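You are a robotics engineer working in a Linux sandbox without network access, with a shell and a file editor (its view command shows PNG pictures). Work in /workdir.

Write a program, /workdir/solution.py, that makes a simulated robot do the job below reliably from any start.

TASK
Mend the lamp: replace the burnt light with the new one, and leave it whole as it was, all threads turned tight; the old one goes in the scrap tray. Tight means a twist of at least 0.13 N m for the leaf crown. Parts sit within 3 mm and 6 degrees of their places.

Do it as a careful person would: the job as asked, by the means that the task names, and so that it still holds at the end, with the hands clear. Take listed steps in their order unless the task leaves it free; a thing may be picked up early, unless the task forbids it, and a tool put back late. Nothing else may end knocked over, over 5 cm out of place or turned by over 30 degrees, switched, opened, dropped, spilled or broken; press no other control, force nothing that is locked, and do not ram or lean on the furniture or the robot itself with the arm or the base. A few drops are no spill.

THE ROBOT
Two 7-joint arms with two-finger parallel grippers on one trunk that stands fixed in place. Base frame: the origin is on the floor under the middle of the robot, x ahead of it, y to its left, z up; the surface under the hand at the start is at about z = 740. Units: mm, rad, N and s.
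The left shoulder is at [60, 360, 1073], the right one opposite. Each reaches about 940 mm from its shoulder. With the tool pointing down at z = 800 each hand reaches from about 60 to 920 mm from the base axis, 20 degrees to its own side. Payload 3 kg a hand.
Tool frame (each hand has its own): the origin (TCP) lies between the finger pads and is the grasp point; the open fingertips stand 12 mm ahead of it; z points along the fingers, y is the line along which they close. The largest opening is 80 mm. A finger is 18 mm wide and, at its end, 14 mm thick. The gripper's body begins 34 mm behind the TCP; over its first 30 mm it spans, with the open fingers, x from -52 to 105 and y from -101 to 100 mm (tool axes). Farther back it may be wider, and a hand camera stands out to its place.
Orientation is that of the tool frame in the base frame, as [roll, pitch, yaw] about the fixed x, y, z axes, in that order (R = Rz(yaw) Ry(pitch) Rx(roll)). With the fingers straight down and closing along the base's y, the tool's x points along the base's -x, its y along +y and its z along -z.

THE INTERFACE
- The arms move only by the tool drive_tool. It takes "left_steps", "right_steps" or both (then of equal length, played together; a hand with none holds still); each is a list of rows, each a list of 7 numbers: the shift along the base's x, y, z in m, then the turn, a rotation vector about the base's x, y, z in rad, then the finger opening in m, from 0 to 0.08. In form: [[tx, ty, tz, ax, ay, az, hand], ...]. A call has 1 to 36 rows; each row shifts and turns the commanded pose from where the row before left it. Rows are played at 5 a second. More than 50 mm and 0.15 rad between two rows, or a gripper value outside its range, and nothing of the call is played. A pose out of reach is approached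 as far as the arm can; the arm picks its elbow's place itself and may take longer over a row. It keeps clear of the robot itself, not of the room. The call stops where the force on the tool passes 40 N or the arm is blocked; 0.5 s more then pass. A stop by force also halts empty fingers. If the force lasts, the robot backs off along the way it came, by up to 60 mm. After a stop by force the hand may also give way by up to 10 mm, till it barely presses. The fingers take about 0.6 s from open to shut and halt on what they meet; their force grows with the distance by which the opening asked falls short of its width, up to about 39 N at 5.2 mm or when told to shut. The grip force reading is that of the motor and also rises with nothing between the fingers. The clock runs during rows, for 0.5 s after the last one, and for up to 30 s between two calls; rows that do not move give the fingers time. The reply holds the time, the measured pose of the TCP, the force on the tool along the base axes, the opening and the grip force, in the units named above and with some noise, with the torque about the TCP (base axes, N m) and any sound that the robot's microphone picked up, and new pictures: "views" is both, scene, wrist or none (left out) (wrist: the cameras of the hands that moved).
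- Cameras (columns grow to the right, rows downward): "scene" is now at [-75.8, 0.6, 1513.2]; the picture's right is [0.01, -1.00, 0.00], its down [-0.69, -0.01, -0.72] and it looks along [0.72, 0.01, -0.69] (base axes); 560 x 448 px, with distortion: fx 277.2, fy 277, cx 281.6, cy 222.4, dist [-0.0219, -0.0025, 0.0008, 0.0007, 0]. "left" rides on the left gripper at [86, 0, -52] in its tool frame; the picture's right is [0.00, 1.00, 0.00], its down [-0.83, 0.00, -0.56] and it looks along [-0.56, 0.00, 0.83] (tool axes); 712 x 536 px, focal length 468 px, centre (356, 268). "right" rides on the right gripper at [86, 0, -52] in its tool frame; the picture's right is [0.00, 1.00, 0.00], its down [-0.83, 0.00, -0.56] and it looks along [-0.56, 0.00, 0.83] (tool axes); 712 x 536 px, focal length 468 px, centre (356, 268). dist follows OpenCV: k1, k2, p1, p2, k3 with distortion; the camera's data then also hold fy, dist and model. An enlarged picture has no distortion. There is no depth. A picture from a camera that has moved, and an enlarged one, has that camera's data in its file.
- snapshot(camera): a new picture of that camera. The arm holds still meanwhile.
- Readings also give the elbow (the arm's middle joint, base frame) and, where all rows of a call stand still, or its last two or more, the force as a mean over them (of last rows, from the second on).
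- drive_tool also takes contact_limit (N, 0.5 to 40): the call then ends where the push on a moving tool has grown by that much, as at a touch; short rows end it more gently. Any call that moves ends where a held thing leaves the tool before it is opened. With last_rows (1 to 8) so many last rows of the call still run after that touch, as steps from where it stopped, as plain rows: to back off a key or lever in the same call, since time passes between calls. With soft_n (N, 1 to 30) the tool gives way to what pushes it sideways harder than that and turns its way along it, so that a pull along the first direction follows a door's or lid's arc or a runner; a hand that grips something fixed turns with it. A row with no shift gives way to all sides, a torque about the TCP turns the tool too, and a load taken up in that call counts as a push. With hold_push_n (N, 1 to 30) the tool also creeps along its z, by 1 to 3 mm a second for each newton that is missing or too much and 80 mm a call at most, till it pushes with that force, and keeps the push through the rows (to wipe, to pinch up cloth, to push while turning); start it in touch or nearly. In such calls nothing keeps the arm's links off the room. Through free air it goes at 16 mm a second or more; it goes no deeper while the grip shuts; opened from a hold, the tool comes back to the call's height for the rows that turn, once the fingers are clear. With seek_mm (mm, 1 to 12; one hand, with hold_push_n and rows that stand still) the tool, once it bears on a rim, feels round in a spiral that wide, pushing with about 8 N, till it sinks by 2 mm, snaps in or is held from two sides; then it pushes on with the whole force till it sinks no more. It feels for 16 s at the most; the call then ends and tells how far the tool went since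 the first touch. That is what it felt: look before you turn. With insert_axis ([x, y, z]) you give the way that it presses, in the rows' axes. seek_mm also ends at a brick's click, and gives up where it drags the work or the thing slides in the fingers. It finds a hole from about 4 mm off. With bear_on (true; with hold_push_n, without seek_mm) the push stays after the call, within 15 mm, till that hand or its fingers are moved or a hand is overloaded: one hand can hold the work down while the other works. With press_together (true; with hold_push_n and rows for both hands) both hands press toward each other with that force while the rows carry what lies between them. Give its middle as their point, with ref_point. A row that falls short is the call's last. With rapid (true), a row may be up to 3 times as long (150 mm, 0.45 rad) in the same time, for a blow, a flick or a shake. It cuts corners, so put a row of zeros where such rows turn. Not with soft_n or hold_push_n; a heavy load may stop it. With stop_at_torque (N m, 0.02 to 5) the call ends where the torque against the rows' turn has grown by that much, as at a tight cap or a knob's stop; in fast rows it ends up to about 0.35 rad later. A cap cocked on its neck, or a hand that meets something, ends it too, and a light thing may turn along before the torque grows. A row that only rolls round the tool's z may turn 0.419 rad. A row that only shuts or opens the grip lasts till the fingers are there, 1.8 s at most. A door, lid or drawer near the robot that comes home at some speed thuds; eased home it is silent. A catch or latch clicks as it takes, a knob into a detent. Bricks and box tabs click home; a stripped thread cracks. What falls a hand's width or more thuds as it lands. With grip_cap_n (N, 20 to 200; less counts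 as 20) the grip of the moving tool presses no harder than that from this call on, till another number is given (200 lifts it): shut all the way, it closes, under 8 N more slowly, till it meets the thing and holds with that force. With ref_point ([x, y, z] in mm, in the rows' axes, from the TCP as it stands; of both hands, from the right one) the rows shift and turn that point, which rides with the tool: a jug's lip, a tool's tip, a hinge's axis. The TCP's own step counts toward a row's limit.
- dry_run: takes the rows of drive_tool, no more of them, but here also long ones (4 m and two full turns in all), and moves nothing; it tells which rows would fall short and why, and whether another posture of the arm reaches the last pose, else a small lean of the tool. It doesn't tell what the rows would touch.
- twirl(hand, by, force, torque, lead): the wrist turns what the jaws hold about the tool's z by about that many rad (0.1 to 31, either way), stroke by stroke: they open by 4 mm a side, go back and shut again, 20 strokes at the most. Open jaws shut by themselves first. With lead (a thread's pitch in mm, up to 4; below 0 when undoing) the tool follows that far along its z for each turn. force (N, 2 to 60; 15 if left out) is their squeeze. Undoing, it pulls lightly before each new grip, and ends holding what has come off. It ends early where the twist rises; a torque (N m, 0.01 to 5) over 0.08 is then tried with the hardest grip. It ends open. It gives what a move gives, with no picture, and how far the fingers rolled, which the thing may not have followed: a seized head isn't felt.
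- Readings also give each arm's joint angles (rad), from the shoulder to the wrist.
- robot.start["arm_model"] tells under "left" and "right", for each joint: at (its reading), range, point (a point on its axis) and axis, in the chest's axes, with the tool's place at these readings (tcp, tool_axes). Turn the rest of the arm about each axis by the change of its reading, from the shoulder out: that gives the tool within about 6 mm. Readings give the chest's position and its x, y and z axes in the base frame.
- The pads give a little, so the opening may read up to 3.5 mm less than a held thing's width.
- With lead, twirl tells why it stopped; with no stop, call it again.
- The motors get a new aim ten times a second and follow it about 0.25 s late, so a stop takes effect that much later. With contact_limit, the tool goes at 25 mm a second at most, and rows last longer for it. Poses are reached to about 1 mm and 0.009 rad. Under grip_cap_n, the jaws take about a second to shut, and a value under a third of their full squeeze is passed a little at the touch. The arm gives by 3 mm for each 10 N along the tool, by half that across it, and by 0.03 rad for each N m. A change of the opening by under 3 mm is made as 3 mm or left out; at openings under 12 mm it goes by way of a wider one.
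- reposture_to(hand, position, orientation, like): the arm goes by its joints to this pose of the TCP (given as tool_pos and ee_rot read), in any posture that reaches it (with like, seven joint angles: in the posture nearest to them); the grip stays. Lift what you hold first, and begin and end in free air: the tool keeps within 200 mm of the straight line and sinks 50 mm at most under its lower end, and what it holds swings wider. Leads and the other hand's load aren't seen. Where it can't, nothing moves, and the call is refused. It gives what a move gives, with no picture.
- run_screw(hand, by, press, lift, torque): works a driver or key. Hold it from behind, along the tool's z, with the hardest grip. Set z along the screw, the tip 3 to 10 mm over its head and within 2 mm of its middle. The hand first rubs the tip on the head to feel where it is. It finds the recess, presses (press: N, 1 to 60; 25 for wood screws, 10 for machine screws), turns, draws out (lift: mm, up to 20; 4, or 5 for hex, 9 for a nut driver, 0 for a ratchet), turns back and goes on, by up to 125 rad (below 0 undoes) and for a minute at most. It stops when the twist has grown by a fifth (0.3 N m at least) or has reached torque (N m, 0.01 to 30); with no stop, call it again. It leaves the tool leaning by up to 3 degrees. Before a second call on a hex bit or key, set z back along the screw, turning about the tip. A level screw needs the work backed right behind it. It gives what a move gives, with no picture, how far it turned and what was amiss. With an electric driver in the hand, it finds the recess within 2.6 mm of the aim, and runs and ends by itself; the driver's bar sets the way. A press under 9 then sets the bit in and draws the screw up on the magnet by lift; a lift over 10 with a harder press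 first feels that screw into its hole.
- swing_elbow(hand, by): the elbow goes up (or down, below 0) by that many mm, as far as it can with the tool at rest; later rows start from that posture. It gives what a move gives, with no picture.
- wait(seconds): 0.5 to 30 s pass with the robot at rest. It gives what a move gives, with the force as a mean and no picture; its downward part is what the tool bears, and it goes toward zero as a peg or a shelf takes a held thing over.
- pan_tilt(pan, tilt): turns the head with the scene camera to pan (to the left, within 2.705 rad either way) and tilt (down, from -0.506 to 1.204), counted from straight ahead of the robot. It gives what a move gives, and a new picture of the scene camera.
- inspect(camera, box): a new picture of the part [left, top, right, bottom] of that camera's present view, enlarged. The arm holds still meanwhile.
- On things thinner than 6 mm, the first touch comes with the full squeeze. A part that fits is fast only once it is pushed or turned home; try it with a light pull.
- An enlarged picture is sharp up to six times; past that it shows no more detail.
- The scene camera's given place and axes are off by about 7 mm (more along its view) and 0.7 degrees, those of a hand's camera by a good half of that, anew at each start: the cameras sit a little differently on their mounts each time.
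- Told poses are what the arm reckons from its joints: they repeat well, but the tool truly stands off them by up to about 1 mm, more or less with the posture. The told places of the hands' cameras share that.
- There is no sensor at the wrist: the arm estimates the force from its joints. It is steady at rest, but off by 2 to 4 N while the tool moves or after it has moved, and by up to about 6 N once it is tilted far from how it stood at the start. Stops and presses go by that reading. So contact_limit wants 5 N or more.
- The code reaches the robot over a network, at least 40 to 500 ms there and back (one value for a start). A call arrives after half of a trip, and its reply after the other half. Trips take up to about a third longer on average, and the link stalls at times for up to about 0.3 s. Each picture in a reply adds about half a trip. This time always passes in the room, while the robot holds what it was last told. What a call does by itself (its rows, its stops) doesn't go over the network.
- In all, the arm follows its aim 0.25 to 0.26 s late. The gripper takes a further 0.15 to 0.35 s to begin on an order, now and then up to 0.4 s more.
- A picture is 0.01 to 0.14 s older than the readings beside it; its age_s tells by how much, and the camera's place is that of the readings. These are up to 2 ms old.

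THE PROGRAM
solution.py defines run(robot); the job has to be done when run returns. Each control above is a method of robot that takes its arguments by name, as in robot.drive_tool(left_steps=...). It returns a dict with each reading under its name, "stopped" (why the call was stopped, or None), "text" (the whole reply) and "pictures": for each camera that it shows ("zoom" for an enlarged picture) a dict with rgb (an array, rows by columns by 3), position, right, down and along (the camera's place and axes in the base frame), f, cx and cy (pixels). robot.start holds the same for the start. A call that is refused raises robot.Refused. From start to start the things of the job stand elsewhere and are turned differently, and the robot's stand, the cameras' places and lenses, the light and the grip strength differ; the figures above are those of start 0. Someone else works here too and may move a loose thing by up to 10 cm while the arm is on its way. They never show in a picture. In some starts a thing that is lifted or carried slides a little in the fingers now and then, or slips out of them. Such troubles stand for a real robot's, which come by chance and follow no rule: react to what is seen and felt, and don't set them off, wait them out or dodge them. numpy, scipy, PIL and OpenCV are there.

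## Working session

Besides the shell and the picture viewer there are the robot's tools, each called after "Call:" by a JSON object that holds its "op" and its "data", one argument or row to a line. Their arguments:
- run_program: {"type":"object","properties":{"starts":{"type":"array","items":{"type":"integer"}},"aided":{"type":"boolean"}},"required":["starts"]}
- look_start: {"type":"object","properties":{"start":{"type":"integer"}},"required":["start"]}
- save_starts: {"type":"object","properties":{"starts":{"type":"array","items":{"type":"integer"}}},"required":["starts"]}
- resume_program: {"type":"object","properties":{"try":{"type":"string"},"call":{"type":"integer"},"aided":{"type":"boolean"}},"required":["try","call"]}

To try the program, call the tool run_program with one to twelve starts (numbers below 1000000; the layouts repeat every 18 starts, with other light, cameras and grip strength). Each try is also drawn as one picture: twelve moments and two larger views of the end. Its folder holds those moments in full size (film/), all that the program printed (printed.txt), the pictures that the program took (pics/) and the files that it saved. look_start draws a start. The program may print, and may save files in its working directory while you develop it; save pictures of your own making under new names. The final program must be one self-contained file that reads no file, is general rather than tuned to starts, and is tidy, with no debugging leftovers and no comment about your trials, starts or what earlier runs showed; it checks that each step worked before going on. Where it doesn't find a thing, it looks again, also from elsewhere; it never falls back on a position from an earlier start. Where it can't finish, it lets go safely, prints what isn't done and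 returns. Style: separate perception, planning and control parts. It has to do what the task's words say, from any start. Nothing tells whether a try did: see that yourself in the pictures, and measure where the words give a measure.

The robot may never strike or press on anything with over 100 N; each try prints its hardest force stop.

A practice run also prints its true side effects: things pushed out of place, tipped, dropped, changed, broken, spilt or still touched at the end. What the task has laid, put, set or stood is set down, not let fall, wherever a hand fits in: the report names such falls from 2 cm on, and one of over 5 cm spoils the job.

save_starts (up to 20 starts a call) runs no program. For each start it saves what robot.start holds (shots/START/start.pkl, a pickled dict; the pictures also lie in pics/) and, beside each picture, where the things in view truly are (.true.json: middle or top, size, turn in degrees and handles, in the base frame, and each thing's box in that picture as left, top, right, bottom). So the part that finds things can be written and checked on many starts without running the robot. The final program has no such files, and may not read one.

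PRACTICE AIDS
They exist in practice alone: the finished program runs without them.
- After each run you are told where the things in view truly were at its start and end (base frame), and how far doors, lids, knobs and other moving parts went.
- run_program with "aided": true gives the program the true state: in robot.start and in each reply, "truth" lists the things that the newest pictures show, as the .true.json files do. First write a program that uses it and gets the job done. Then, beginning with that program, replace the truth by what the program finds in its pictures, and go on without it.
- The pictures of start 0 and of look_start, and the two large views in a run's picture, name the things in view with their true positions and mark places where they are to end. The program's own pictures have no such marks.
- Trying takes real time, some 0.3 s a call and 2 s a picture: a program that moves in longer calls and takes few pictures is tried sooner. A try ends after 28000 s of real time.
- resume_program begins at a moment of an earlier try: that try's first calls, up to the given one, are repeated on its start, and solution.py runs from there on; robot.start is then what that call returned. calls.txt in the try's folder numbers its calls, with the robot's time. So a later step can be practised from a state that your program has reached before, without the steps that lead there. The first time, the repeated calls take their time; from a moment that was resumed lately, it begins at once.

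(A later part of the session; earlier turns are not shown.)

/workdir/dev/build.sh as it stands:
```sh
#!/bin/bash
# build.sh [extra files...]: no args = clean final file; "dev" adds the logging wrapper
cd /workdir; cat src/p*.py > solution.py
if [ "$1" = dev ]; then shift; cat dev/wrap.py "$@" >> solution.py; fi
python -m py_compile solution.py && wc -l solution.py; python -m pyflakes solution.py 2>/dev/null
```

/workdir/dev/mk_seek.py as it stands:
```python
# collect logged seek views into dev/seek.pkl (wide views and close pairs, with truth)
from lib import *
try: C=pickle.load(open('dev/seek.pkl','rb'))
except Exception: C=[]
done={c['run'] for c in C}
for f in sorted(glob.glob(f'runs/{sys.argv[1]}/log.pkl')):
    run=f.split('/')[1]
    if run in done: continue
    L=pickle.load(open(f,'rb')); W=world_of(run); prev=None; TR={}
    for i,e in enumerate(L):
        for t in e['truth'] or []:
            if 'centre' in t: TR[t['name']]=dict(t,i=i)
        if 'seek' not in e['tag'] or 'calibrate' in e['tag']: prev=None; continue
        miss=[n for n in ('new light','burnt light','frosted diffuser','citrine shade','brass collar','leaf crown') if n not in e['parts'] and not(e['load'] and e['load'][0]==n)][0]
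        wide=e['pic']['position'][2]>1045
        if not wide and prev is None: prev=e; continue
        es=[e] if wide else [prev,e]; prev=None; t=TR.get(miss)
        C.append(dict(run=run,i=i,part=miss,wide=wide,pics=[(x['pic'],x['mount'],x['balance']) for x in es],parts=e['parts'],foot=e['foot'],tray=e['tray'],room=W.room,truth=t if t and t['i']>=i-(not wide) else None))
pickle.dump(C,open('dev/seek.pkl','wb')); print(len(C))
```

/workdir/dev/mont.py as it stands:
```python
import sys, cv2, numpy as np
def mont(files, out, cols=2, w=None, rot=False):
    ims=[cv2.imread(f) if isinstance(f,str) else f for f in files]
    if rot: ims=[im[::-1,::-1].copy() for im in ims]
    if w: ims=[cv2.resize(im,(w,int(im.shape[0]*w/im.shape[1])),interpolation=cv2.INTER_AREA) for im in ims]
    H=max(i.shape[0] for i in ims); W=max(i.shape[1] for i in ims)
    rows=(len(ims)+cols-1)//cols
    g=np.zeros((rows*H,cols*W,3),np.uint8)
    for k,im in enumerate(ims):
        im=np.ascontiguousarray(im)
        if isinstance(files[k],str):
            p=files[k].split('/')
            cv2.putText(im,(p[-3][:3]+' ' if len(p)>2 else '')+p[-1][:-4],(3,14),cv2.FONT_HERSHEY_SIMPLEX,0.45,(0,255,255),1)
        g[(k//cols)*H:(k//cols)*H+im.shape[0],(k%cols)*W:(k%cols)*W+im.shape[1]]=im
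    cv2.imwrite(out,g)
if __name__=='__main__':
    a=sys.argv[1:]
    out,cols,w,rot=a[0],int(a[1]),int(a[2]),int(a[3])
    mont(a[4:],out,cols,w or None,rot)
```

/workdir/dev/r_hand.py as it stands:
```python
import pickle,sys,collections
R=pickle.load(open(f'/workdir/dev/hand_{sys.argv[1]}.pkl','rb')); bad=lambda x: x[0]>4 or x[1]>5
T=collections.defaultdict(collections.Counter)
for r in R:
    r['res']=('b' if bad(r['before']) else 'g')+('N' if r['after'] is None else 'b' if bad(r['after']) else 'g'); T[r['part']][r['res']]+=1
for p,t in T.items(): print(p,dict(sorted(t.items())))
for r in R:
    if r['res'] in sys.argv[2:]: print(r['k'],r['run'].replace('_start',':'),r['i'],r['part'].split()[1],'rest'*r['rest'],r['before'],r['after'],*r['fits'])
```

```bash
cd /workdir && cp -r src backup/src_028 && dev/build.sh dev && cat dev/t_hand2.py | head -60 && cat dev/r_hand.py && cat dev/t_seek.py && cat dev/mk_seek.py && cat dev/lib.py
```

```text
2008 solution.py
```

```bash
cd /workdir && cat dev/t_hand2.py | head -60; cat dev/r_hand.py; cat dev/t_seek.py; cat dev/mk_seek.py; cat dev/lib.py
```

```text
from lib import *
import lib,collections
from multiprocessing import Pool
C=pickle.load(open('dev/hand.pkl','rb'))
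_b=lib.best_fit; F=[]
def bf(*a,**k): f=_b(*a,**k); F.append(f); return f
lib.best_fit=bf
def setup(e):
    v=View(dict(e['pic'],rgb=cv2.imdecode(e['pic']['rgb'],1)),e['mount'],e['balance']); tool=Pose(e['p'],e['R']); part=BY[e['load'][0]]; pose=tool@Pose(*e['load'][1])
    v.known={BY[k]:Pose(*p) for k,p in e['parts'].items()}|{part:pose}; return part,pose,tool,v,'pick look_in_hand' in e['tag']
def err(e,part,p):
    t=e['truth']; a=np.degrees(p.tilt); dt=abs(a-t['tilt'])
    if part in (SHADE,BURNT_LIGHT): dt=min(dt,abs(180-a-t['tilt']))
    return round(float(np.linalg.norm(p.at(part.height/2)-t['centre'])),1),round(float(dt),1)
def one(k):
    e=C[k]; a=setup(e); F.clear(); p=pose_in_hand(*a)
    return dict(k=k,run=e['run'],i=e['i'],part=a[0].name,rest=a[4],before=err(e,a[0],a[1]),after=p and err(e,a[0],p),fits=[(round(float(f.support)),round(float(f.agreement),2),*err(e,a[0],f.pose)) for f in F])
if __name__=='__main__':
    seen=collections.Counter(); ks=[]
    for k,e in enumerate(C):
        seen[e['run'],e['load'][0]]+=1
        if seen[e['run'],e['load'][0]]<16: ks.append(k)
    R=Pool(2).map(one,ks,8); pickle.dump(R,open(f'dev/hand_{sys.argv[1]}.pkl','wb'))
import pickle,sys,collections
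R=pickle.load(open(f'/workdir/dev/hand_{sys.argv[1]}.pkl','rb')); bad=lambda x: x[0]>4 or x[1]>5
T=collections.defaultdict(collections.Counter)
for r in R:
    r['res']=('b' if bad(r['before']) else 'g')+('N' if r['after'] is None else 'b' if bad(r['after']) else 'g'); T[r['part']][r['res']]+=1
for p,t in T.items(): print(p,dict(sorted(t.items())))
for r in R:
    if r['res'] in sys.argv[2:]: print(r['k'],r['run'].replace('_start',':'),r['i'],r['part'].split()[1],'rest'*r['rest'],r['before'],r['after'],*r['fits'])
from lib import *
from multiprocessing import Pool
C=pickle.load(open('dev/seek.pkl','rb'))
AG=[]; _lr=looks_right
def looks_right(part,fit,views):
    ok=_lr(part,fit,views); AG.append((fit,ok)); return ok
import lib; lib.looks_right=looks_right
def views_of(c):
    vs=[View(dict(p,rgb=cv2.imdecode(p['rgb'],1)),m,b) for p,m,b in c['pics']]
    for v in vs: v.known={BY[k]:Pose(*p) for k,p in c['parts'].items()}
    return vs
def one(k):
    c=C[k]; part=BY[c['part']]; W=World(); W.foot,W.tray,W.room=Pose(*c['foot']),Pose(*c['tray']),c['room']; W.parts={BY[k]:Pose(*p) for k,p in c['parts'].items()}
    vs=views_of(c); cam=np.mean([v.position for v in vs],0); place=standing(cam+0.2*(cam[2]-740)*heading(Reach('left').radial(cam)),740).place
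    t=c['truth']; reach=260 if c['wide'] else 45
    vis=bool(t) and abs(place[:2]-t['centre'][:2]).max()<reach and all(v.above_fingers().inside(v.project(np.array(t['centre'])),8) for v in vs)
    AG.clear(); t0=time.time()
    pose=find_part(part,vs,W.floor(place,reach),[*W.parts.items(),*W.cleats(),(ROD,W.rod)],[(FOOT,W.foot),(TRAY,W.tray)],0.4)
    ag=max([f for f,ok in AG if ok],key=lambda f:f.support).agreement if pose else 0
    if pose and t:
        err=np.linalg.norm(pose.at(part.height/2)-t['centre']); dt=abs(np.degrees(pose.tilt)-t['tilt'])
        if part in (SHADE,BURNT_LIGHT): dt=min(dt,abs(180-np.degrees(pose.tilt)-t['tilt']))
        res='ok' if err<4+3*c['wide'] and dt<8 else 'rough' if err<25 else 'FALSE'
    else: err=dt=0; res='FALSE' if pose else 'MISS' if vis else 'none'
    return k,c['run'],c['i'],c['part'],'wide' if c['wide'] else 'close',res,round(ag,2),round(err,1),round(dt),t and t['tilt'],round(time.time()-t0,1)
if __name__=='__main__':
    import collections
    R=Pool(2).map(one,[int(a) for a in sys.argv[1:]] or range(len(C)),1)
    print(collections.Counter(r[4:6] for r in R))
    print('ok close',{p:sorted(float(r[6]) for r in R if r[3:6]==(p,'close','ok'))[:4] for p in {r[3] for r in R}})
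    seen=collections.Counter()
    for r in R:
        seen[r[1],r[3:6]]+=1
        if r[5] not in('ok','none') and seen[r[1],r[3:6]]<3 or len(sys.argv)>1: print(*r)
# collect logged seek views into dev/seek.pkl (wide views and close pairs, with truth)
from lib import *
try: C=pickle.load(open('dev/seek.pkl','rb'))
except Exception: C=[]
done={c['run'] for c in C}
for f in sorted(glob.glob(f'runs/{sys.argv[1]}/log.pkl')):
    run=f.split('/')[1]
    if run in done: continue
    L=pickle.load(open(f,'rb')); W=world_of(run); prev=None; TR={}
    for i,e in enumerate(L):
        for t in e['truth'] or []:
            if 'centre' in t: TR[t['name']]=dict(t,i=i)
        if 'seek' not in e['tag'] or 'calibrate' in e['tag']: prev=None; continue
        miss=[n for n in ('new light','burnt light','frosted diffuser','citrine shade','brass collar','leaf crown') if n not in e['parts'] and not(e['load'] and e['load'][0]==n)][0]
        wide=e['pic']['position'][2]>1045
        if not wide and prev is None: prev=e; continue
        es=[e] if wide else [prev,e]; prev=None; t=TR.get(miss)
        C.append(dict(run=run,i=i,part=miss,wide=wide,pics=[(x['pic'],x['mount'],x['balance']) for x in es],parts=e['parts'],foot=e['foot'],tray=e['tray'],room=W.room,truth=t if t and t['i']>=i-(not wide) else None))
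pickle.dump(C,open('dev/seek.pkl','wb')); print(len(C))
import sys,glob,time,pickle,os
os.environ['OMP_NUM_THREADS']=os.environ['OPENBLAS_NUM_THREADS']='1'
sys.path.insert(0,'/workdir/dev'); os.chdir('/workdir')
from show import load
from mont import mont
for _f in sorted(glob.glob('src/p*.py')): exec(compile(open(_f).read(),_f,'exec'))
np.set_printoptions(suppress=True,precision=2,linewidth=200)
MOUNTS=pickle.load(open('dev/mounts.pkl','rb'))
BY={s.name:s for s in (NEW_LIGHT,BURNT_LIGHT,DIFFUSER,SHADE,COLLAR,CROWN,FOOT,TRAY)}
def truth(e,name):
    for t in e['truth'] or []:
        if t['name']==name and 'centre' in t: return t
def frames(pat):
    for f in sorted(glob.glob(f'runs/{pat}/log.pkl')):
        run=f.split('/')[1]; L=load(run)
        if run not in MOUNTS:
            MOUNTS[run]=calibrate_mount([e['pic'] for e in L if e['side']=='left' and e['tag'] in('start','cal')],np.ones(3)); pickle.dump(MOUNTS,open('dev/mounts.pkl','wb'))
        bal=white_balance([e['pic'] for e in L if e['side']=='left' and e['tag'] in('start','cal')])
        for i,e in enumerate(L):
            if e['side']=='left':
                e['run'],e['i']=run,i; e['view']=View(e['pic'],MOUNTS[run] if MOUNTS[run] is not None else np.zeros(6),bal); yield e
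def crop(view,items,text='',size=320,half=None):
    pts=[edges_in(view,s,p)[1] for s,p in items]; a=np.concatenate(pts); c=(a.min(0)+a.max(0))/2; h=half or max(40,np.ptp(a,axis=0).max()*0.6)
    k=size/2/h; im=cv2.warpAffine(np.ascontiguousarray(view.rgb[...,::-1]),np.array([[k,0,size/2-k*c[0]],[0,k,size/2-k*c[1]]]),(size,size),flags=cv2.INTER_CUBIC)
    for q in (a-c)*k+size/2: cv2.circle(im,tuple(int(v) for v in np.round(q*16)),14,(255,0,255),-1,cv2.LINE_AA,4)
    cv2.putText(im,text,(3,13),0,0.42,(0,255,255),1,cv2.LINE_AA); return im
def shots(pat):
    for f in sorted(glob.glob(f'runs/{pat}/log.pkl')):
        run=f.split('/')[1]
        for i,e in enumerate(load(run)):
            if e['side']!='scene' and e['mount'] is not None:
                e['run'],e['i']=run,i; e['view']=v=View(e['pic'],e['mount'],e['balance']); e['tool']=Pose(e['p'],e['R'])
                e['parts']={BY[k]:Pose(*p) for k,p in e['parts'].items()}; v.known=dict(e['parts'])
                for k in('foot','tray'): e[k]=e[k] and Pose(*e[k])
                if e['load']: e['load']=(BY[e['load'][0]],Pose(*e['load'][1])); v.known[e['load'][0]]=e['tool']@e['load'][1]
                yield e
def true_pose(e,part):
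    t=truth(e,part.name); return t and standing(t['centre'],t['foot_top_z'][0])
def world_of(run):
    L=load(run); k=[i for i,e in enumerate(L) if e['foot']][0]; e=[x for x in L[k:] if x['side']=='left'][0]; W=World(); W.foot=Pose(*e['foot']); W.tray=Pose(*e['tray'])
    vs=[View(x['pic'],balance=white_balance([x['pic']])) if x['side']=='scene' else View(x['pic'],e['mount'],e['balance']) for x in L[:k]]
    W.bare=np.any([bare_mat(v.above_fingers() if i else v,W.grid) for i,v in enumerate(vs)],0); W.map_table(W.bare); W.views=vs; return W
```

```bash
cd /workdir && (nohup sh -c 'python dev/t_hand2.py dist > /tmp/hand.out 2>&1; python dev/t_seek.py > /tmp/seek_dist.out 2>&1' >/dev/null 2>&1 &); echo started
```

```text
started
```

Call:
{"op": "run_program", "data": {
  "starts": [165,171,172,173,174,175,176,177,178,179,180,181],
  "aided": true
}}

```text
start 165: the program ran to its end; ended at 664 s after 399 calls; force stops 0; side effects: none; picture: runs/028_start165/film.png
truly, at the start (base frame, mm): citrine shade middle [785.0, 10.0, 804.0], turned -90.0 degrees; brass collar middle [785.0, 10.0, 842.0], turned -90.0 degrees; new light middle [649.0, -52.0, 748.0], turned 151.0 degrees; leaf crown middle [785.0, 10.0, 871.0], turned -90.0 degrees; scrap tray top [761.0, -230.0, 744.0], turned -56.0 degrees; scrap tray middle [761.0, -230.0, 751.0], turned -56.0 degrees
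truly, at the end (base frame, mm): citrine shade middle [785.0, 11.0, 804.0], turned -91.0 degrees; brass collar middle [786.0, 10.0, 842.0], turned -90.0 degrees; leaf crown middle [785.0, 10.0, 871.0], turned 23.0 degrees; burnt light middle [762.0, -231.0, 752.0], turned -30.0 degrees; scrap tray top [761.0, -230.0, 744.0], turned -56.0 degrees
658 done: the lamp is mended;

start 171: the program ran to its end; ended at 681 s after 401 calls; force stops 0; side effects: none; picture: runs/028_start171/film.png
truly, at the start (base frame, mm): citrine shade middle [735.0, 110.0, 804.0], turned -90.0 degrees; brass collar middle [735.0, 110.0, 842.0], turned -90.0 degrees; new light middle [821.0, 6.0, 748.0], turned -62.0 degrees; leaf crown middle [735.0, 110.0, 871.0], turned -90.0 degrees; scrap tray top [704.0, -53.0, 744.0], turned -88.0 degrees; scrap tray middle [704.0, -53.0, 751.0], turned -88.0 degrees; marble lamp foot middle [735.0, 110.0, 800.0], turned -90.0 degrees
truly, at the end (base frame, mm): citrine shade middle [736.0, 111.0, 804.0], turned -91.0 degrees; brass collar middle [735.0, 110.0, 842.0], turned -144.0 degrees; leaf crown middle [735.0, 110.0, 871.0], turned 15.0 degrees; burnt light middle [704.0, -51.0, 752.0], turned -21.0 degrees; scrap tray top [704.0, -53.0, 744.0], turned -88.0 degrees
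157 brass collar slipped out of the hand; 676 done: the lamp is mended;

start 172: the program ran to its end; ended at 624 s after 351 calls; force stops 0; side effects: none; picture: runs/028_start172/film.png
truly, at the start (base frame, mm): citrine shade middle [785.0, 160.0, 804.0], turned -90.0 degrees; brass collar middle [785.0, 160.0, 842.0], turned -90.0 degrees; new light middle [835.0, 42.0, 748.0], turned -44.0 degrees; leaf crown middle [785.0, 160.0, 871.0], turned -90.0 degrees; scrap tray top [676.0, -25.0, 744.0], turned -130.0 degrees; scrap tray middle [676.0, -25.0, 751.0], turned -130.0 degrees
truly, at the end (base frame, mm): citrine shade middle [786.0, 160.0, 804.0], turned -92.0 degrees; brass collar middle [785.0, 160.0, 842.0], turned -93.0 degrees; leaf crown middle [785.0, 160.0, 871.0], turned 18.0 degrees; burnt light middle [675.0, -25.0, 752.0], turned -26.0 degrees; scrap tray top [676.0, -25.0, 744.0], turned -130.0 degrees
619 done: the lamp is mended;

start 173: the program ran to its end; ended at 755 s after 440 calls; force stops 0; side effects: none; picture: runs/028_start173/film.png
truly, at the start (base frame, mm): citrine shade middle [785.0, 10.0, 804.0], turned -90.0 degrees; brass collar middle [785.0, 10.0, 842.0], turned -90.0 degrees; new light middle [654.0, -220.0, 748.0], turned -146.0 degrees; leaf crown middle [785.0, 10.0, 871.0], turned -90.0 degrees; scrap tray top [807.0, -127.0, 744.0], turned -109.0 degrees
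truly, at the end (base frame, mm): citrine shade middle [784.0, 11.0, 804.0], turned -90.0 degrees; brass collar middle [785.0, 10.0, 842.0], turned -91.0 degrees; leaf crown middle [785.0, 10.0, 871.0], turned 18.0 degrees; burnt light middle [807.0, -127.0, 752.0], turned -92.0 degrees; scrap tray top [807.0, -127.0, 744.0], turned -109.0 degrees
300 burnt light slipped out of the hand; 548 brass collar slipped out of the hand; 750 done: the lamp is mended;

start 174: the program ran to its end; ended at 599 s after 346 calls; force stops 0; side effects: none; picture: runs/028_start174/film.png
truly, at the start (base frame, mm): citrine shade middle [735.0, 60.0, 804.0], turned -90.0 degrees; brass collar middle [735.0, 60.0, 842.0], turned -90.0 degrees; new light middle [714.0, -68.0, 748.0], turned -120.0 degrees; leaf crown middle [735.0, 60.0, 871.0], turned -90.0 degrees; scrap tray top [669.0, -157.0, 744.0], turned -1.0 degrees; scrap tray middle [669.0, -157.0, 751.0], turned -1.0 degrees; marble lamp foot middle [735.0, 60.0, 800.0], turned -90.0 degrees
truly, at the end (base frame, mm): citrine shade middle [736.0, 60.0, 804.0], turned -91.0 degrees; brass collar middle [736.0, 60.0, 842.0], turned -91.0 degrees; leaf crown middle [735.0, 60.0, 871.0], turned 18.0 degrees; burnt light middle [669.0, -156.0, 752.0], turned -26.0 degrees; scrap tray top [670.0, -158.0, 744.0], turned -1.0 degrees
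593 done: the lamp is mended;

start 175: the program ran to its end; ended at 769 s after 385 calls; force stops 0; side effects: none; picture: runs/028_start175/film.png
truly, at the start (base frame, mm): citrine shade middle [635.0, 160.0, 804.0], turned -90.0 degrees; brass collar middle [635.0, 160.0, 842.0], turned -90.0 degrees; new light middle [687.0, 60.0, 748.0], turned 112.0 degrees; leaf crown middle [635.0, 160.0, 871.0], turned -90.0 degrees; scrap tray top [508.0, 22.0, 744.0], turned 142.0 degrees; scrap tray middle [508.0, 22.0, 751.0], turned 142.0 degrees; marble lamp foot middle [635.0, 160.0, 800.0], turned -90.0 degrees
truly, at the end (base frame, mm): citrine shade middle [635.0, 160.0, 804.0], turned -90.0 degrees; brass collar middle [635.0, 159.0, 842.0], turned -90.0 degrees; leaf crown middle [635.0, 160.0, 871.0], turned 19.0 degrees; burnt light middle [508.0, 22.0, 752.0], turned 47.0 degrees; scrap tray top [508.0, 22.0, 744.0], turned 142.0 degrees
762 done: the lamp is mended;

start 176: the program ran to its end; ended at 779 s after 474 calls; force stops 0; side effects: none; picture: runs/028_start176/film.png
truly, at the start (base frame, mm): citrine shade middle [785.0, 60.0, 804.0], turned -90.0 degrees; brass collar middle [785.0, 60.0, 842.0], turned -90.0 degrees; new light middle [659.0, -77.0, 748.0], turned 96.0 degrees; leaf crown middle [785.0, 60.0, 871.0], turned -90.0 degrees; scrap tray top [775.0, -190.0, 744.0], turned -90.0 degrees; scrap tray middle [775.0, -190.0, 751.0], turned -90.0 degrees
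truly, at the end (base frame, mm): citrine shade middle [785.0, 59.0, 804.0], turned 134.0 degrees; brass collar middle [785.0, 60.0, 842.0], turned -89.0 degrees; leaf crown middle [785.0, 60.0, 871.0], turned 18.0 degrees; burnt light middle [777.0, -189.0, 752.0], turned -13.0 degrees; scrap tray top [775.0, -190.0, 744.0], turned -90.0 degrees
441 citrine shade slipped out of the hand; 489 citrine shade slipped out of the hand; 773 done: the lamp is mended;

start 177: the program ran to its end; ended at 743 s after 362 calls; force stops 0; side effects: none; picture: runs/028_start177/film.png
truly, at the start (base frame, mm): citrine shade middle [785.0, 160.0, 804.0], turned -90.0 degrees; brass collar middle [785.0, 160.0, 842.0], turned -90.0 degrees; new light middle [656.0, 30.0, 748.0], turned 108.0 degrees; leaf crown middle [785.0, 160.0, 871.0], turned -90.0 degrees; scrap tray top [824.0, -50.0, 744.0], turned 124.0 degrees
truly, at the end (base frame, mm): citrine shade middle [785.0, 159.0, 804.0], turned -90.0 degrees; brass collar middle [785.0, 160.0, 842.0], turned -90.0 degrees; leaf crown middle [785.0, 160.0, 871.0], turned 22.0 degrees; burnt light middle [823.0, -50.0, 752.0], turned -22.0 degrees; scrap tray top [825.0, -51.0, 744.0], turned 124.0 degrees
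736 done: the lamp is mended;

start 178: the program ran to its end; ended at 601 s after 354 calls; force stops 0; side effects: none; picture: runs/028_start178/film.png
truly, at the start (base frame, mm): citrine shade middle [785.0, 160.0, 804.0], turned -90.0 degrees; brass collar middle [785.0, 160.0, 842.0], turned -90.0 degrees; new light middle [664.0, 30.0, 748.0], turned -27.0 degrees; leaf crown middle [785.0, 160.0, 871.0], turned -90.0 degrees; scrap tray top [775.0, -90.0, 744.0], turned -90.0 degrees; marble lamp foot middle [785.0, 160.0, 800.0], turned -90.0 degrees; scrap tray middle [775.0, -90.0, 751.0], turned -90.0 degrees
truly, at the end (base frame, mm): citrine shade middle [785.0, 161.0, 804.0], turned -89.0 degrees; brass collar middle [785.0, 160.0, 842.0], turned -90.0 degrees; leaf crown middle [785.0, 160.0, 871.0], turned 22.0 degrees; burnt light middle [774.0, -90.0, 752.0], turned -26.0 degrees; scrap tray top [776.0, -91.0, 744.0], turned -90.0 degrees
596 done: the lamp is mended;

start 179: the program ran to its end; ended at 760 s after 594 calls; force stops 0; side effects: none; picture: runs/028_start179/film.png
truly, at the start (base frame, mm): citrine shade middle [685.0, 110.0, 804.0], turned -90.0 degrees; brass collar middle [685.0, 110.0, 842.0], turned -90.0 degrees; new light middle [667.0, -126.0, 748.0], turned -78.0 degrees; leaf crown middle [685.0, 110.0, 871.0], turned -90.0 degrees; scrap tray top [750.0, -18.0, 744.0], turned -11.0 degrees; marble lamp foot middle [685.0, 110.0, 800.0], turned -90.0 degrees; scrap tray middle [750.0, -18.0, 751.0], turned -11.0 degrees; pineapple lamp leaflet middle [966.0, 163.0, 873.0], turned -96.0 degrees
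truly, at the end (base frame, mm): 
226 citrine shade slipped out of the hand; 606 setback: reposture_to was refused: it found no way; 618 setback: reposture_to was refused: it found no way; 715 not done: put on the citrine shade; put on the brass collar;;

start 180: the program ran to its end; ended at 664 s after 347 calls; force stops 0; side effects: none; picture: runs/028_start180/film.png
truly, at the start (base frame, mm): citrine shade middle [735.0, 210.0, 804.0], turned -90.0 degrees; brass collar middle [735.0, 210.0, 842.0], turned -90.0 degrees; new light middle [622.0, 158.0, 748.0], turned 0.0 degrees; leaf crown middle [735.0, 210.0, 871.0], turned -90.0 degrees; scrap tray top [725.0, -40.0, 744.0], turned -90.0 degrees; scrap tray middle [725.0, -40.0, 751.0], turned -90.0 degrees; marble lamp foot middle [735.0, 210.0, 800.0], turned -90.0 degrees
truly, at the end (base frame, mm): citrine shade middle [735.0, 210.0, 804.0], turned -88.0 degrees; brass collar middle [735.0, 210.0, 842.0], turned -88.0 degrees; leaf crown middle [735.0, 210.0, 871.0], turned 22.0 degrees; burnt light middle [725.0, -41.0, 752.0], turned -28.0 degrees; scrap tray top [725.0, -40.0, 744.0], turned -90.0 degrees
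659 done: the lamp is mended;

start 181: the program ran to its end; ended at 608 s after 358 calls; force stops 0; side effects: none; picture: runs/028_start181/film.png
truly, at the start (base frame, mm): citrine shade middle [635.0, 10.0, 804.0], turned -90.0 degrees; brass collar middle [635.0, 10.0, 842.0], turned -90.0 degrees; new light middle [669.0, -133.0, 748.0], turned 95.0 degrees; leaf crown middle [635.0, 10.0, 871.0], turned -90.0 degrees; scrap tray top [625.0, -240.0, 744.0], turned -90.0 degrees; scrap tray middle [625.0, -240.0, 751.0], turned -90.0 degrees; marble lamp foot middle [635.0, 10.0, 800.0], turned -90.0 degrees
truly, at the end (base frame, mm): citrine shade middle [636.0, 9.0, 804.0], turned -89.0 degrees; brass collar middle [635.0, 10.0, 842.0], turned -89.0 degrees; leaf crown middle [635.0, 10.0, 871.0], turned 24.0 degrees; burnt light middle [625.0, -240.0, 752.0], turned -78.0 degrees; scrap tray top [625.0, -241.0, 744.0], turned -90.0 degrees
602 done: the lamp is mended;
```

View /workdir/runs/028_start179/film.png

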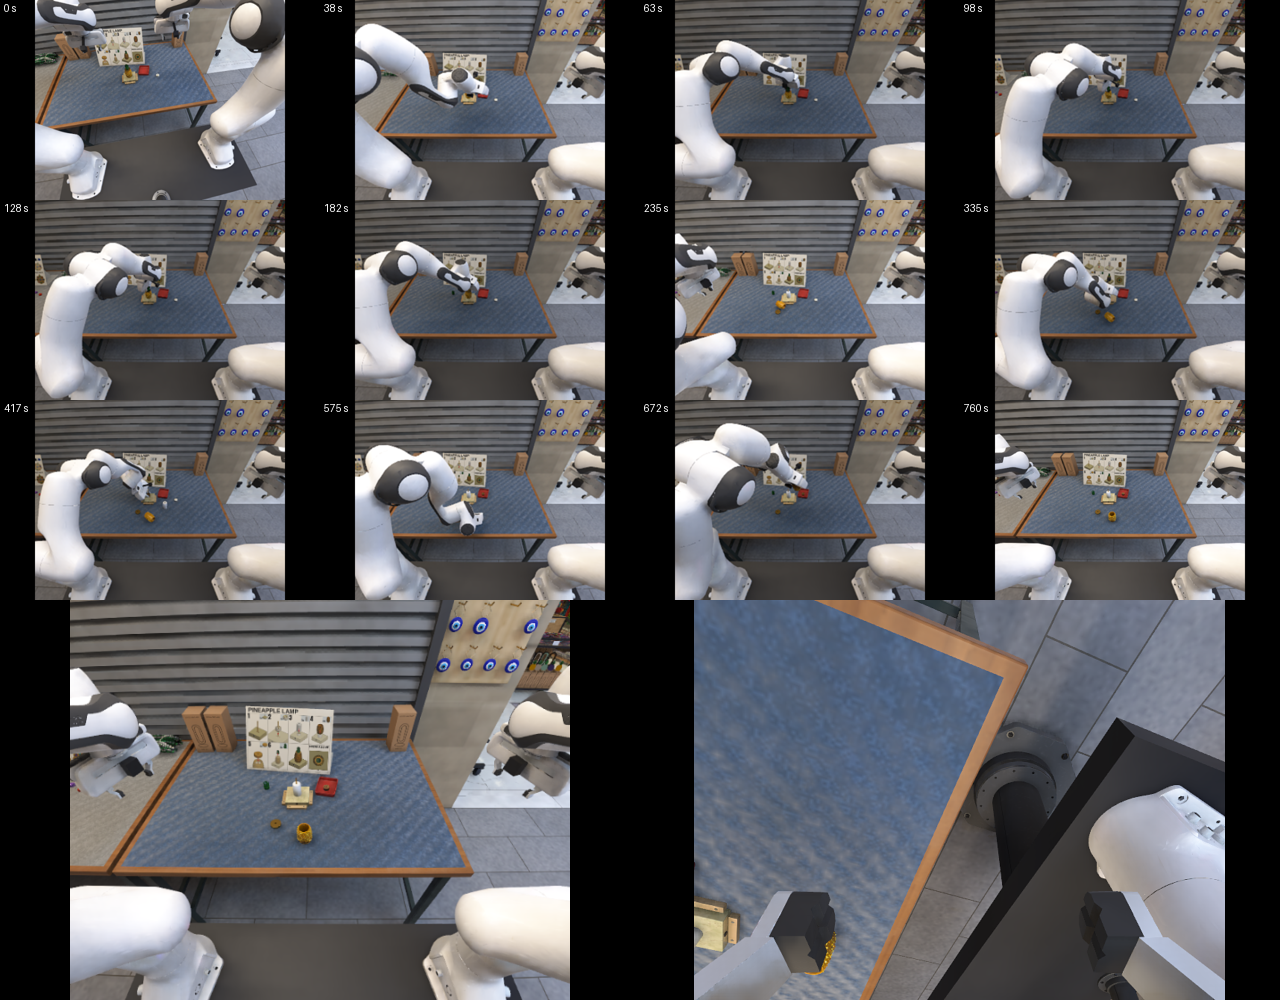

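```bash
cd /workdir && cat dev/f.sh; grep -n "PRINT" runs/028_start179/log.txt | head -30; dev/f.sh 028_start179 "slipped" 8 30 200 1
```

```text
#!/bin/bash
# f.sh run pattern before after [width] [max]: compact log excerpt (J=1 keeps joints)
echo "== $1"; grep -m${6:-1} -B$3 -A$4 -- "$2" /workdir/runs/$1/log.txt | grep -v "${SKIP:-views_of>travel\|views_of>look}" | sed -E 's/, /,/g; s/^ *//; s/ e \[[^]]*\]//; s/ Mz [-0-9.]*//; s/stops so far: [^|]*//; s/stopped in row/row/; s/ \((left|right) hand\)//; s/; the commanded[^Q]*//; s/(left|right) hand out of reach,approached as far as the arm can: row[ 0-9,]*/SHORT/; s/\(1 is at the shoulder\)//; s/another posture of the arm reaches the last pose/other posture/; s/(left|right) hand would fall short: row[ 0-9,]*//;'"$([ -z "$J" ] && echo 's/ Q \[.*//' || echo 's/(Q \[[^]]*\]).*/\1/')" | cut -c1-${5:-150}
125:PRINT setback: the citrine shade slipped out of the hand
344:PRINT setback: reposture_to was refused: it found no way there; nothing moved
367:PRINT setback: reposture_to was refused: it found no way there; nothing moved
390:PRINT setback: reposture_to was refused: it found no way there; nothing moved
413:PRINT setback: reposture_to was refused: it found no way there; nothing moved
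436:PRINT setback: reposture_to was refused: it found no way there; nothing moved
459:PRINT setback: reposture_to was refused: it found no way there; nothing moved
482:PRINT setback: reposture_to was refused: it found no way there; nothing moved
505:PRINT setback: reposture_to was refused: it found no way there; nothing moved
528:PRINT setback: reposture_to was refused: it found no way there; nothing moved
551:PRINT setback: reposture_to was refused: it found no way there; nothing moved
552:PRINT not done: put on the citrine shade; put on the brass collar; screw the leaf crown tight; see that the burnt light is still in the tray
== 028_start179
#118 PIC 19 take_off>pick>look_in_hand>look
SEE pose_in_hand citrine shade [684.5,110.1,768.1] tilt 0.1  ERR [-0.5,0.2] z 768.0 tilt 0 ag [0.7] 1.0s
#119 216 l carry>lift [684.5,110.7,828.8] -0.38 0.297 F [-1.0,-1.0,-0.5] g 54.3 
#120 221 l lift>feel [684.7,110.4,932.0] -0.38 0.298 F [0.0,-0.1,-4.5] g 54.3 
#121 PIC 20 take_off>park>carry>lift>look_in_hand>look
SEE pose_in_hand citrine shade [684.7,109.7,872.2] tilt 0.8  ERR [-0.9,-0.2] z 871.0 tilt 0 ag [0.66] 1.2s
SEE sight_foot lamp foot [684.3,110.2,740.0] tilt 0.0  ERR [-0.7,0.2] z 740.0 tilt 0 ag [] 0.1s
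#123 226 l carry>travel [633.1,282.7,840.6] -0.14 0.309 F [0.8,-1.3,-0.5] g 0.0 row 10: the held thing left the toolQ [-0.216,0.438,0.276,2.288,-0.55,0.143,-2.728] [265.9,381.9,1326.0]
PRINT setback: the citrine shade slipped out of the hand
#124 228 l recover>set_opening [632.9,282.3,840.3] -0.14 0.307 F [0.4,0.1,-0.1] g 30.0 
#125 232 l recover>feel [633.0,282.3,915.5] -0.14 0.307 F [-1.4,0.5,-0.7] g 30.0 
#127 235 l go_home>travel [399.7,499.9,1089.9] 1.2 0.0 F [0.3,-0.8,-0.5] g 30.0 
#129 240 r calibrate>travel [516.0,-16.7,1000.0] -2.5 -0.002 F [-1.5,-0.8,-1.5] g 80.0 
#130 PIC 21 locate>seek>views_of>engage>calibrate
#132 245 r calibrate>travel [516.0,-17.0,999.9] -0.93 -0.002 F [1.2,-1.5,-2.5] g 80.0 
#133 PIC 22 locate>seek>views_of>engage>calibrate
#135 250 r calibrate>travel [516.0,-17.2,1000.4] 0.64 0.004 F [-1.2,-0.3,0.3] g 80.0 
#136 PIC 23 locate>seek>views_of>engage>calibrate
#138 253 r calibrate>travel [581.4,-104.9,980.2] 0.54 0.618 F [0.0,-0.9,0.2] g 80.0 
#139 PIC 24 locate>seek>views_of>engage>calibrate
#141 256 r calibrate>travel [449.3,70.5,980.1] 0.54 0.618 F [0.5,-1.3,-2.2] g 80.0 
#142 PIC 25 locate>seek>views_of>engage>calibrate
SEE find_part citrine shade [573.1,140.0,766.1] tilt 89.9  ERR [-0.7,-0.1] z 738.0 tilt 90 ag [0.83] 6.3s
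#147 274 r go_home>travel [399.6,-500.0,1090.3] -1.2 0.0 F [0.7,-0.6,0.0] g 80.0 
SEE find_part citrine shade [573.1,139.7,768.3] tilt 89.8  ERR [-0.7,-0.5] z 738.0 tilt 90 ag [0.78] 6.3s
#154 292 l close_in>set_opening [537.8,268.7,877.3] -0.19 0.618 F [0.4,-0.4,1.0] g 74.9 
#156 296 l close_in>travel [579.1,148.7,821.4] 0.98 0.801 F [-1.1,0.8,1.4] g 74.9 
#157 PIC 29 take_off>pick>close_in>look
SEE find_again citrine shade [573.6,139.8,768.2] tilt 89.9  ERR [-0.3,-0.3] z 738.0 tilt 90 ag [0.97] 0.1s
#158 298 l pick>close_in [580.0,148.7,821.3] 0.98 0.801 F [-1.7,0.4,1.6] g 74.9 
#159 301 l close_in>feel [579.9,149.0,772.1] 0.98 0.801 F [-0.4,-0.9,3.8] g 74.9 
#160 303 l grasp>set_opening [580.0,149.1,771.9] 0.98 0.799 F [-0.3,-0.7,3.7] g 53.8 
#161 PIC 30 take_off>pick>look_in_hand>look
```

```bash
cd /workdir && dev/f.sh 028_start179 "#161 PIC" 0 16 170 1; J=1 dev/f.sh 028_start179 "reposture_to was refused" 40 3 260 1; tail -32 runs/028_start179/log.txt | grep -v DRY | cut -c1-300
```

```text
== 028_start179
#161 PIC 30 take_off>pick>look_in_hand>look
SEE pose_in_hand citrine shade [573.6,140.0,768.0] tilt 90.0  ERR [-0.2,-0.2] z 738.0 tilt 90 ag [0.72] 0.8s
#162 306 l carry>lift [579.9,148.6,817.1] 0.97 0.799 F [1.0,0.1,-2.5] g 53.8 
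#164 309 l carry>travel [449.0,74.2,812.2] 0.82 0.799 F [0.8,-0.2,-0.5] g 53.8 
#165 PIC 31 take_off>park>carry>look_in_hand>look
SEE pose_in_hand citrine shade [441.2,66.3,808.2] tilt 90.0  ERR [-0.1,0.5] z 779.0 tilt 90 ag [0.71] 0.8s
#167 312 l set_down>travel [448.9,73.8,787.0] 0.81 0.799 F [-0.7,0.8,1.7] g 53.8 
#168 315 l set_down>feel [449.4,73.7,771.4] 0.81 0.799 F [1.4,-0.8,2.4] g 53.8 row 10: TOUCHQ [2.155,1.323,-1.068,2.306,0.757,0.586,-1.745] [-54.0,56.1,1111.8]
#169 316 l set_down>feel [449.3,73.7,771.4] 0.82 0.801 F [0.5,-1.3,2.9] g 53.8 row 2: TOUCHQ [2.154,1.321,-1.068,2.306,0.756,0.588,-1.745] [-54.0,56.1,1111.8]
#170 318 l release>ease [449.3,73.7,771.4] 0.82 0.801 F [0.6,-1.3,2.5] g 53.8 
#171 319 l release>set_opening [449.3,73.7,771.4] 0.82 0.801 F [0.8,-1.1,2.8] g 74.9 
#172 321 l park>set_down [449.0,73.9,821.7] 0.82 0.8 F [0.8,-0.2,-0.5] g 74.9 
#173 PIC 32 take_off>park>set_down>look
SEE find_again citrine shade [446.0,61.1,768.3] tilt 90.0  ERR [-0.5,0.4] z 733.0 tilt 90 ag [0.97] 0.1s
#174 324 l close_in>set_opening [449.0,73.9,821.6] 0.82 0.8 F [0.8,-0.2,-0.4] g 52.8 
#176 327 l close_in>travel [683.2,111.3,884.7] -0.38 0.605 F [0.3,-1.8,1.2] g 52.8 
#177 PIC 33 take_off>pick>close_in>look
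== 028_start179
#299 PIC 53 put_on>thread>fetch>park>carry>look_in_hand>look
SEE pose_in_hand citrine shade [462.2,91.9,783.0] tilt 5.3  ERR [-2.5,0.4] z 782.0 tilt 179 ag [0.55] 0.8s
#301 570 l set_down>travel [465.3,91.4,818.0] 0.1 0.928 F [0.5,-2.2,0.2] g 54.0  Q [0.806,0.328,-0.089,2.487,-2.079,0.71,-0.339]
#302 573 l set_down>feel [465.5,91.5,801.9] 0.1 0.928 F [0.7,-1.2,2.2] g 54.0 row 11: TOUCHQ [0.805,0.379,-0.082,2.468,-2.103,0.726,-0.298]
#303 575 l set_down>feel [465.4,91.5,801.5] 0.1 0.928 F [0.5,-1.0,1.6] g 54.0 row 3: TOUCHQ [0.805,0.38,-0.08,2.466,-2.103,0.726,-0.298]
#304 576 l release>ease [465.5,91.5,801.5] 0.1 0.928 F [1.0,-1.0,1.1] g 54.0  Q [0.805,0.38,-0.08,2.466,-2.103,0.726,-0.297]
#305 577 l release>set_opening [465.5,91.5,801.5] 0.1 0.928 F [1.1,-1.2,2.2] g 75.0  Q [0.805,0.38,-0.08,2.466,-2.103,0.726,-0.297]
#306 580 l park>set_down [465.0,91.8,851.9] 0.1 0.927 F [1.3,-0.8,-1.0] g 75.0  Q [0.798,0.225,-0.091,2.524,-2.023,0.682,-0.433]
#307 PIC 54 put_on>thread>fetch>park>set_down>look
SEE find_again citrine shade [469.5,91.7,740.1] tilt 0.6  ERR [0.1,-0.3] z 740.0 tilt 180 ag [0.8] 0.1s
#309 584 l close_in>travel [468.1,92.7,849.9] -0.59 0.289 F [-0.5,-0.2,1.0] g 75.0  Q [1.134,0.534,-0.775,2.142,-2.162,-0.49,-0.958]
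#310 PIC 55 put_on>thread>fetch>pick>close_in>look
SEE find_again citrine shade [469.5,91.6,740.2] tilt 0.4  ERR [0.2,-0.3] z 740.0 tilt 180 ag [0.75] 0.1s
#311 586 l pick>close_in [468.2,92.6,849.9] -0.59 0.289 F [-0.3,-0.2,0.5] g 75.0  Q [1.134,0.534,-0.775,2.142,-2.164,-0.49,-0.955]
#312 588 l close_in>feel [468.2,92.2,800.0] -0.59 0.289 F [-0.5,1.3,2.2] g 75.0  Q [0.941,0.578,-0.571,2.171,-2.014,-0.372,-1.145]
#313 591 l grasp>set_opening [468.1,92.4,800.5] -0.59 0.289 F [-0.2,0.6,1.5] g 54.5  Q [0.942,0.576,-0.572,2.173,-2.014,-0.372,-1.143]
#314 PIC 56 put_on>thread>fetch>pick>look_in_hand>look
SEE pose_in_hand citrine shade [469.2,91.2,740.6] tilt 0.5  ERR [0.3,-0.5] z 740.0 tilt 180 ag [0.61] 0.8s
#315 594 l thread>lift [467.9,92.6,845.0] -0.59 0.289 F [-0.4,0.2,-2.9] g 54.1  Q [1.117,0.538,-0.754,2.145,-2.154,-0.476,-0.967]
DRY left (row 2: joint 5,6 at its end ; short by 12.0 mm and 0.017 rad; other posture)
DRY left (row 2: joint 5,6 at its end ; short by 12.0 mm and 0.017 rad; other posture)
DRY left (row 3: joint 5,6 at its end ; short by 10.0 mm and 0.0 rad; other posture)
DRY left (row 3: joint 5,6 at its end ; short by 14.0 mm and 0.017 rad; other posture)
DRY left (row 2: joint 5,6 at its end ; short by 12.0 mm and 0.017 rad; other posture)
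DRY left (row 3: joint 5,6 at its end ; short by 10.0 mm and 0.0 rad; other posture)
DRY left (row 2: joint 5,6 at its end ; short by 16.0 mm and 0.052 rad; other posture)
DRY left (row 4: joint 5,6 at its end ; short by 35.0 mm and 0.017 rad; other posture)
DRY left (row 3: joint 5,6 at its end ; short by 10.0 mm and 0.0 rad; other posture)
DRY left (row 3: joint 5,6 at its end ; short by 7.0 mm and 0.035 rad; other posture)
DRY left (row 2: joint 5,6 at its end ; short by 12.0 mm and 0.017 rad; other posture)
DRY left (row 2: joint 5,6 at its end ; short by 18.0 mm and 0.035 rad; other posture)
DRY left (row 2: joint 5,6 at its end ; short by 16.0 mm and 0.052 rad; other posture)
DRY left (row 3: joint 5,6 at its end ; short by 10.0 mm and 0.0 rad; other posture)
DRY left (row 2: joint 5,6 at its end ; short by 12.0 mm and 0.017 rad; other posture)
DRY left (row 4: joint 5,6 at its end ; short by 35.0 mm and 0.017 rad; other posture)
DRY left (row 3: joint 5,6 at its end ; short by 8.0 mm and 0.017 rad; other posture)
DRY left (row 2: joint 5,6 at its end ; short by 16.0 mm and 0.052 rad; other posture)
DRY left (row 3: joint 5,6 at its end ; short by 7.0 mm and 0.035 rad; other posture)
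DRY left (row 4: joint 5,6 at its end ; short by 35.0 mm and 0.017 rad; other posture)
#337 606 l travel>untwist [551.7,37.1,1020.3] -0.59 0.607 F [0.2,-0.1,-2.8] g 54.1  Q [1.302,0.4,-0.977,1.88,-2.292,-0.55,-0.757]
PRINT setback: reposture_to was refused: it found no way there; nothing moved
#338 607 l thread>lift [551.8,37.4,1020.2] -0.59 0.607 F [0.2,0.1,-2.4] g 54.1  Q [1.302,0.4,-0.977,1.88,-2.292,-0.55,-0.759]
DRY left (row 2: joint 5,6 at its end ; short by 17.0 mm and 0.052 rad; other posture)
DRY left (row 2: joint 5,6 at its end ; short by 21.0 mm and 0.052 rad; other posture)
#552 727 l set_down>feel [464.2, 68.3, 801.2] -0.63 0.295 e [-0.0, -0.6, 14.0] F [-0.6, 0.3, -0.9] Mz -0.12 g 54.0 stopped in row 3 (left hand): TOUCH; the commanded p Q [0.984, 0.597, -0.564, 2.122, -2.065, -0.382, -1.075] [227.0, 187.9, 1295.1]
#553 728 l release>ease [464.2, 68.3, 801.2] -0.63 0.295 e [-0.0, -0.6, 0.0] F [-0.5, 0.2, -0.9] Mz -0.11 g 54.0  Q [0.984, 0.597, -0.564, 2.122, -2.065, -0.38, -1.075] [227.0, 187.9, 1295.1]
#554 730 l release>set_opening [464.2, 69.5, 801.2] -0.63 0.295 e [-0.0, 0.6, 0.0] F [-0.9, -0.2, -0.2] Mz -0.1 g 75.0  Q [0.981, 0.595, -0.562, 2.126, -2.065, -0.379, -1.079] [227.1, 189.2, 1295.9]
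#555 732 l park>set_down [464.1, 69.4, 851.5] -0.63 0.295 e [-0.1, 0.5, 0.3] F [-0.3, 0.5, -1.9] Mz -0.1 g 75.0  Q [1.159, 0.546, -0.75, 2.1, -2.199, -0.494, -0.906] [198.0, 185.1, 1311.1]
#556 PIC 58 withdraw>park>set_down>look
     SEE find_again citrine shade [465.3, 67.7, 740.3] tilt 0.3  ERR [-0.8, 0.8] z 740.0 tilt 179 ag [0.76] 0.1s
#557 734 l recover>set_opening [464.2, 69.5, 851.2] -0.63 0.295 e [-0.0, 0.6, 0.0] F [-0.4, 0.6, -2.0] Mz -0.09 g 80.0  Q [1.159, 0.548, -0.75, 2.1, -2.199, -0.494, -0.906] [197.9, 183.8, 1311.0]
#558 738 l recover>feel [464.9, 69.4, 915.6] -0.63 0.298 e [0.7, 0.5, 0.6] F [0.1, -0.8, -2.1] Mz -0.09 g 80.0  Q [1.19, 0.426, -0.747, 2.023, -2.529, -0.574, -0.579] [181.0, 207.9, 1336.0]
#580 749 l travel>untwist [537.4, 16.4, 1020.0] -0.63 0.607 e [0.2, 0.1, 0.0] F [0.0, -0.3, -0.9] Mz 0.12 g 80.0  Q [1.192, 0.34, -0.763, 1.848, -2.496, -0.503, -0.588] [172.9, 231.2, 1351.0]
#581 754 l untwist>untwist [490.3, 50.0, 1019.9] -0.12 -0.0 e [-46.9, 33.7, -0.1] F [1.6, -0.9, 0.0] Mz -0.12 g 80.0  Q [0.698, 0.005, -0.075, 2.201, 0.003, 0.934, -2.641] [128.0, 310.8, 1389.0]
#582 756 l untwist>untwist [490.4, 50.0, 1019.8] -0.12 0.0 e [0.3, -0.3, -0.2] F [1.6, -0.9, 0.0] Mz -0.12 g 80.0  Q [0.698, 0.005, -0.075, 2.201, 0.002, 0.935, -2.641] [128.2, 311.0, 1388.0]
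#584 760 l go_home>travel [399.5, 500.0, 1090.5] 1.2 0.002 e [-0.5, 0.0, 0.5] F [0.7, -0.7, -0.1] Mz 0.0 g 80.0  Q [-0.002, -0.62, -0.347, 2.578, -0.216, 1.161, -2.142] [-60.2, 387.9, 1375.0]
```

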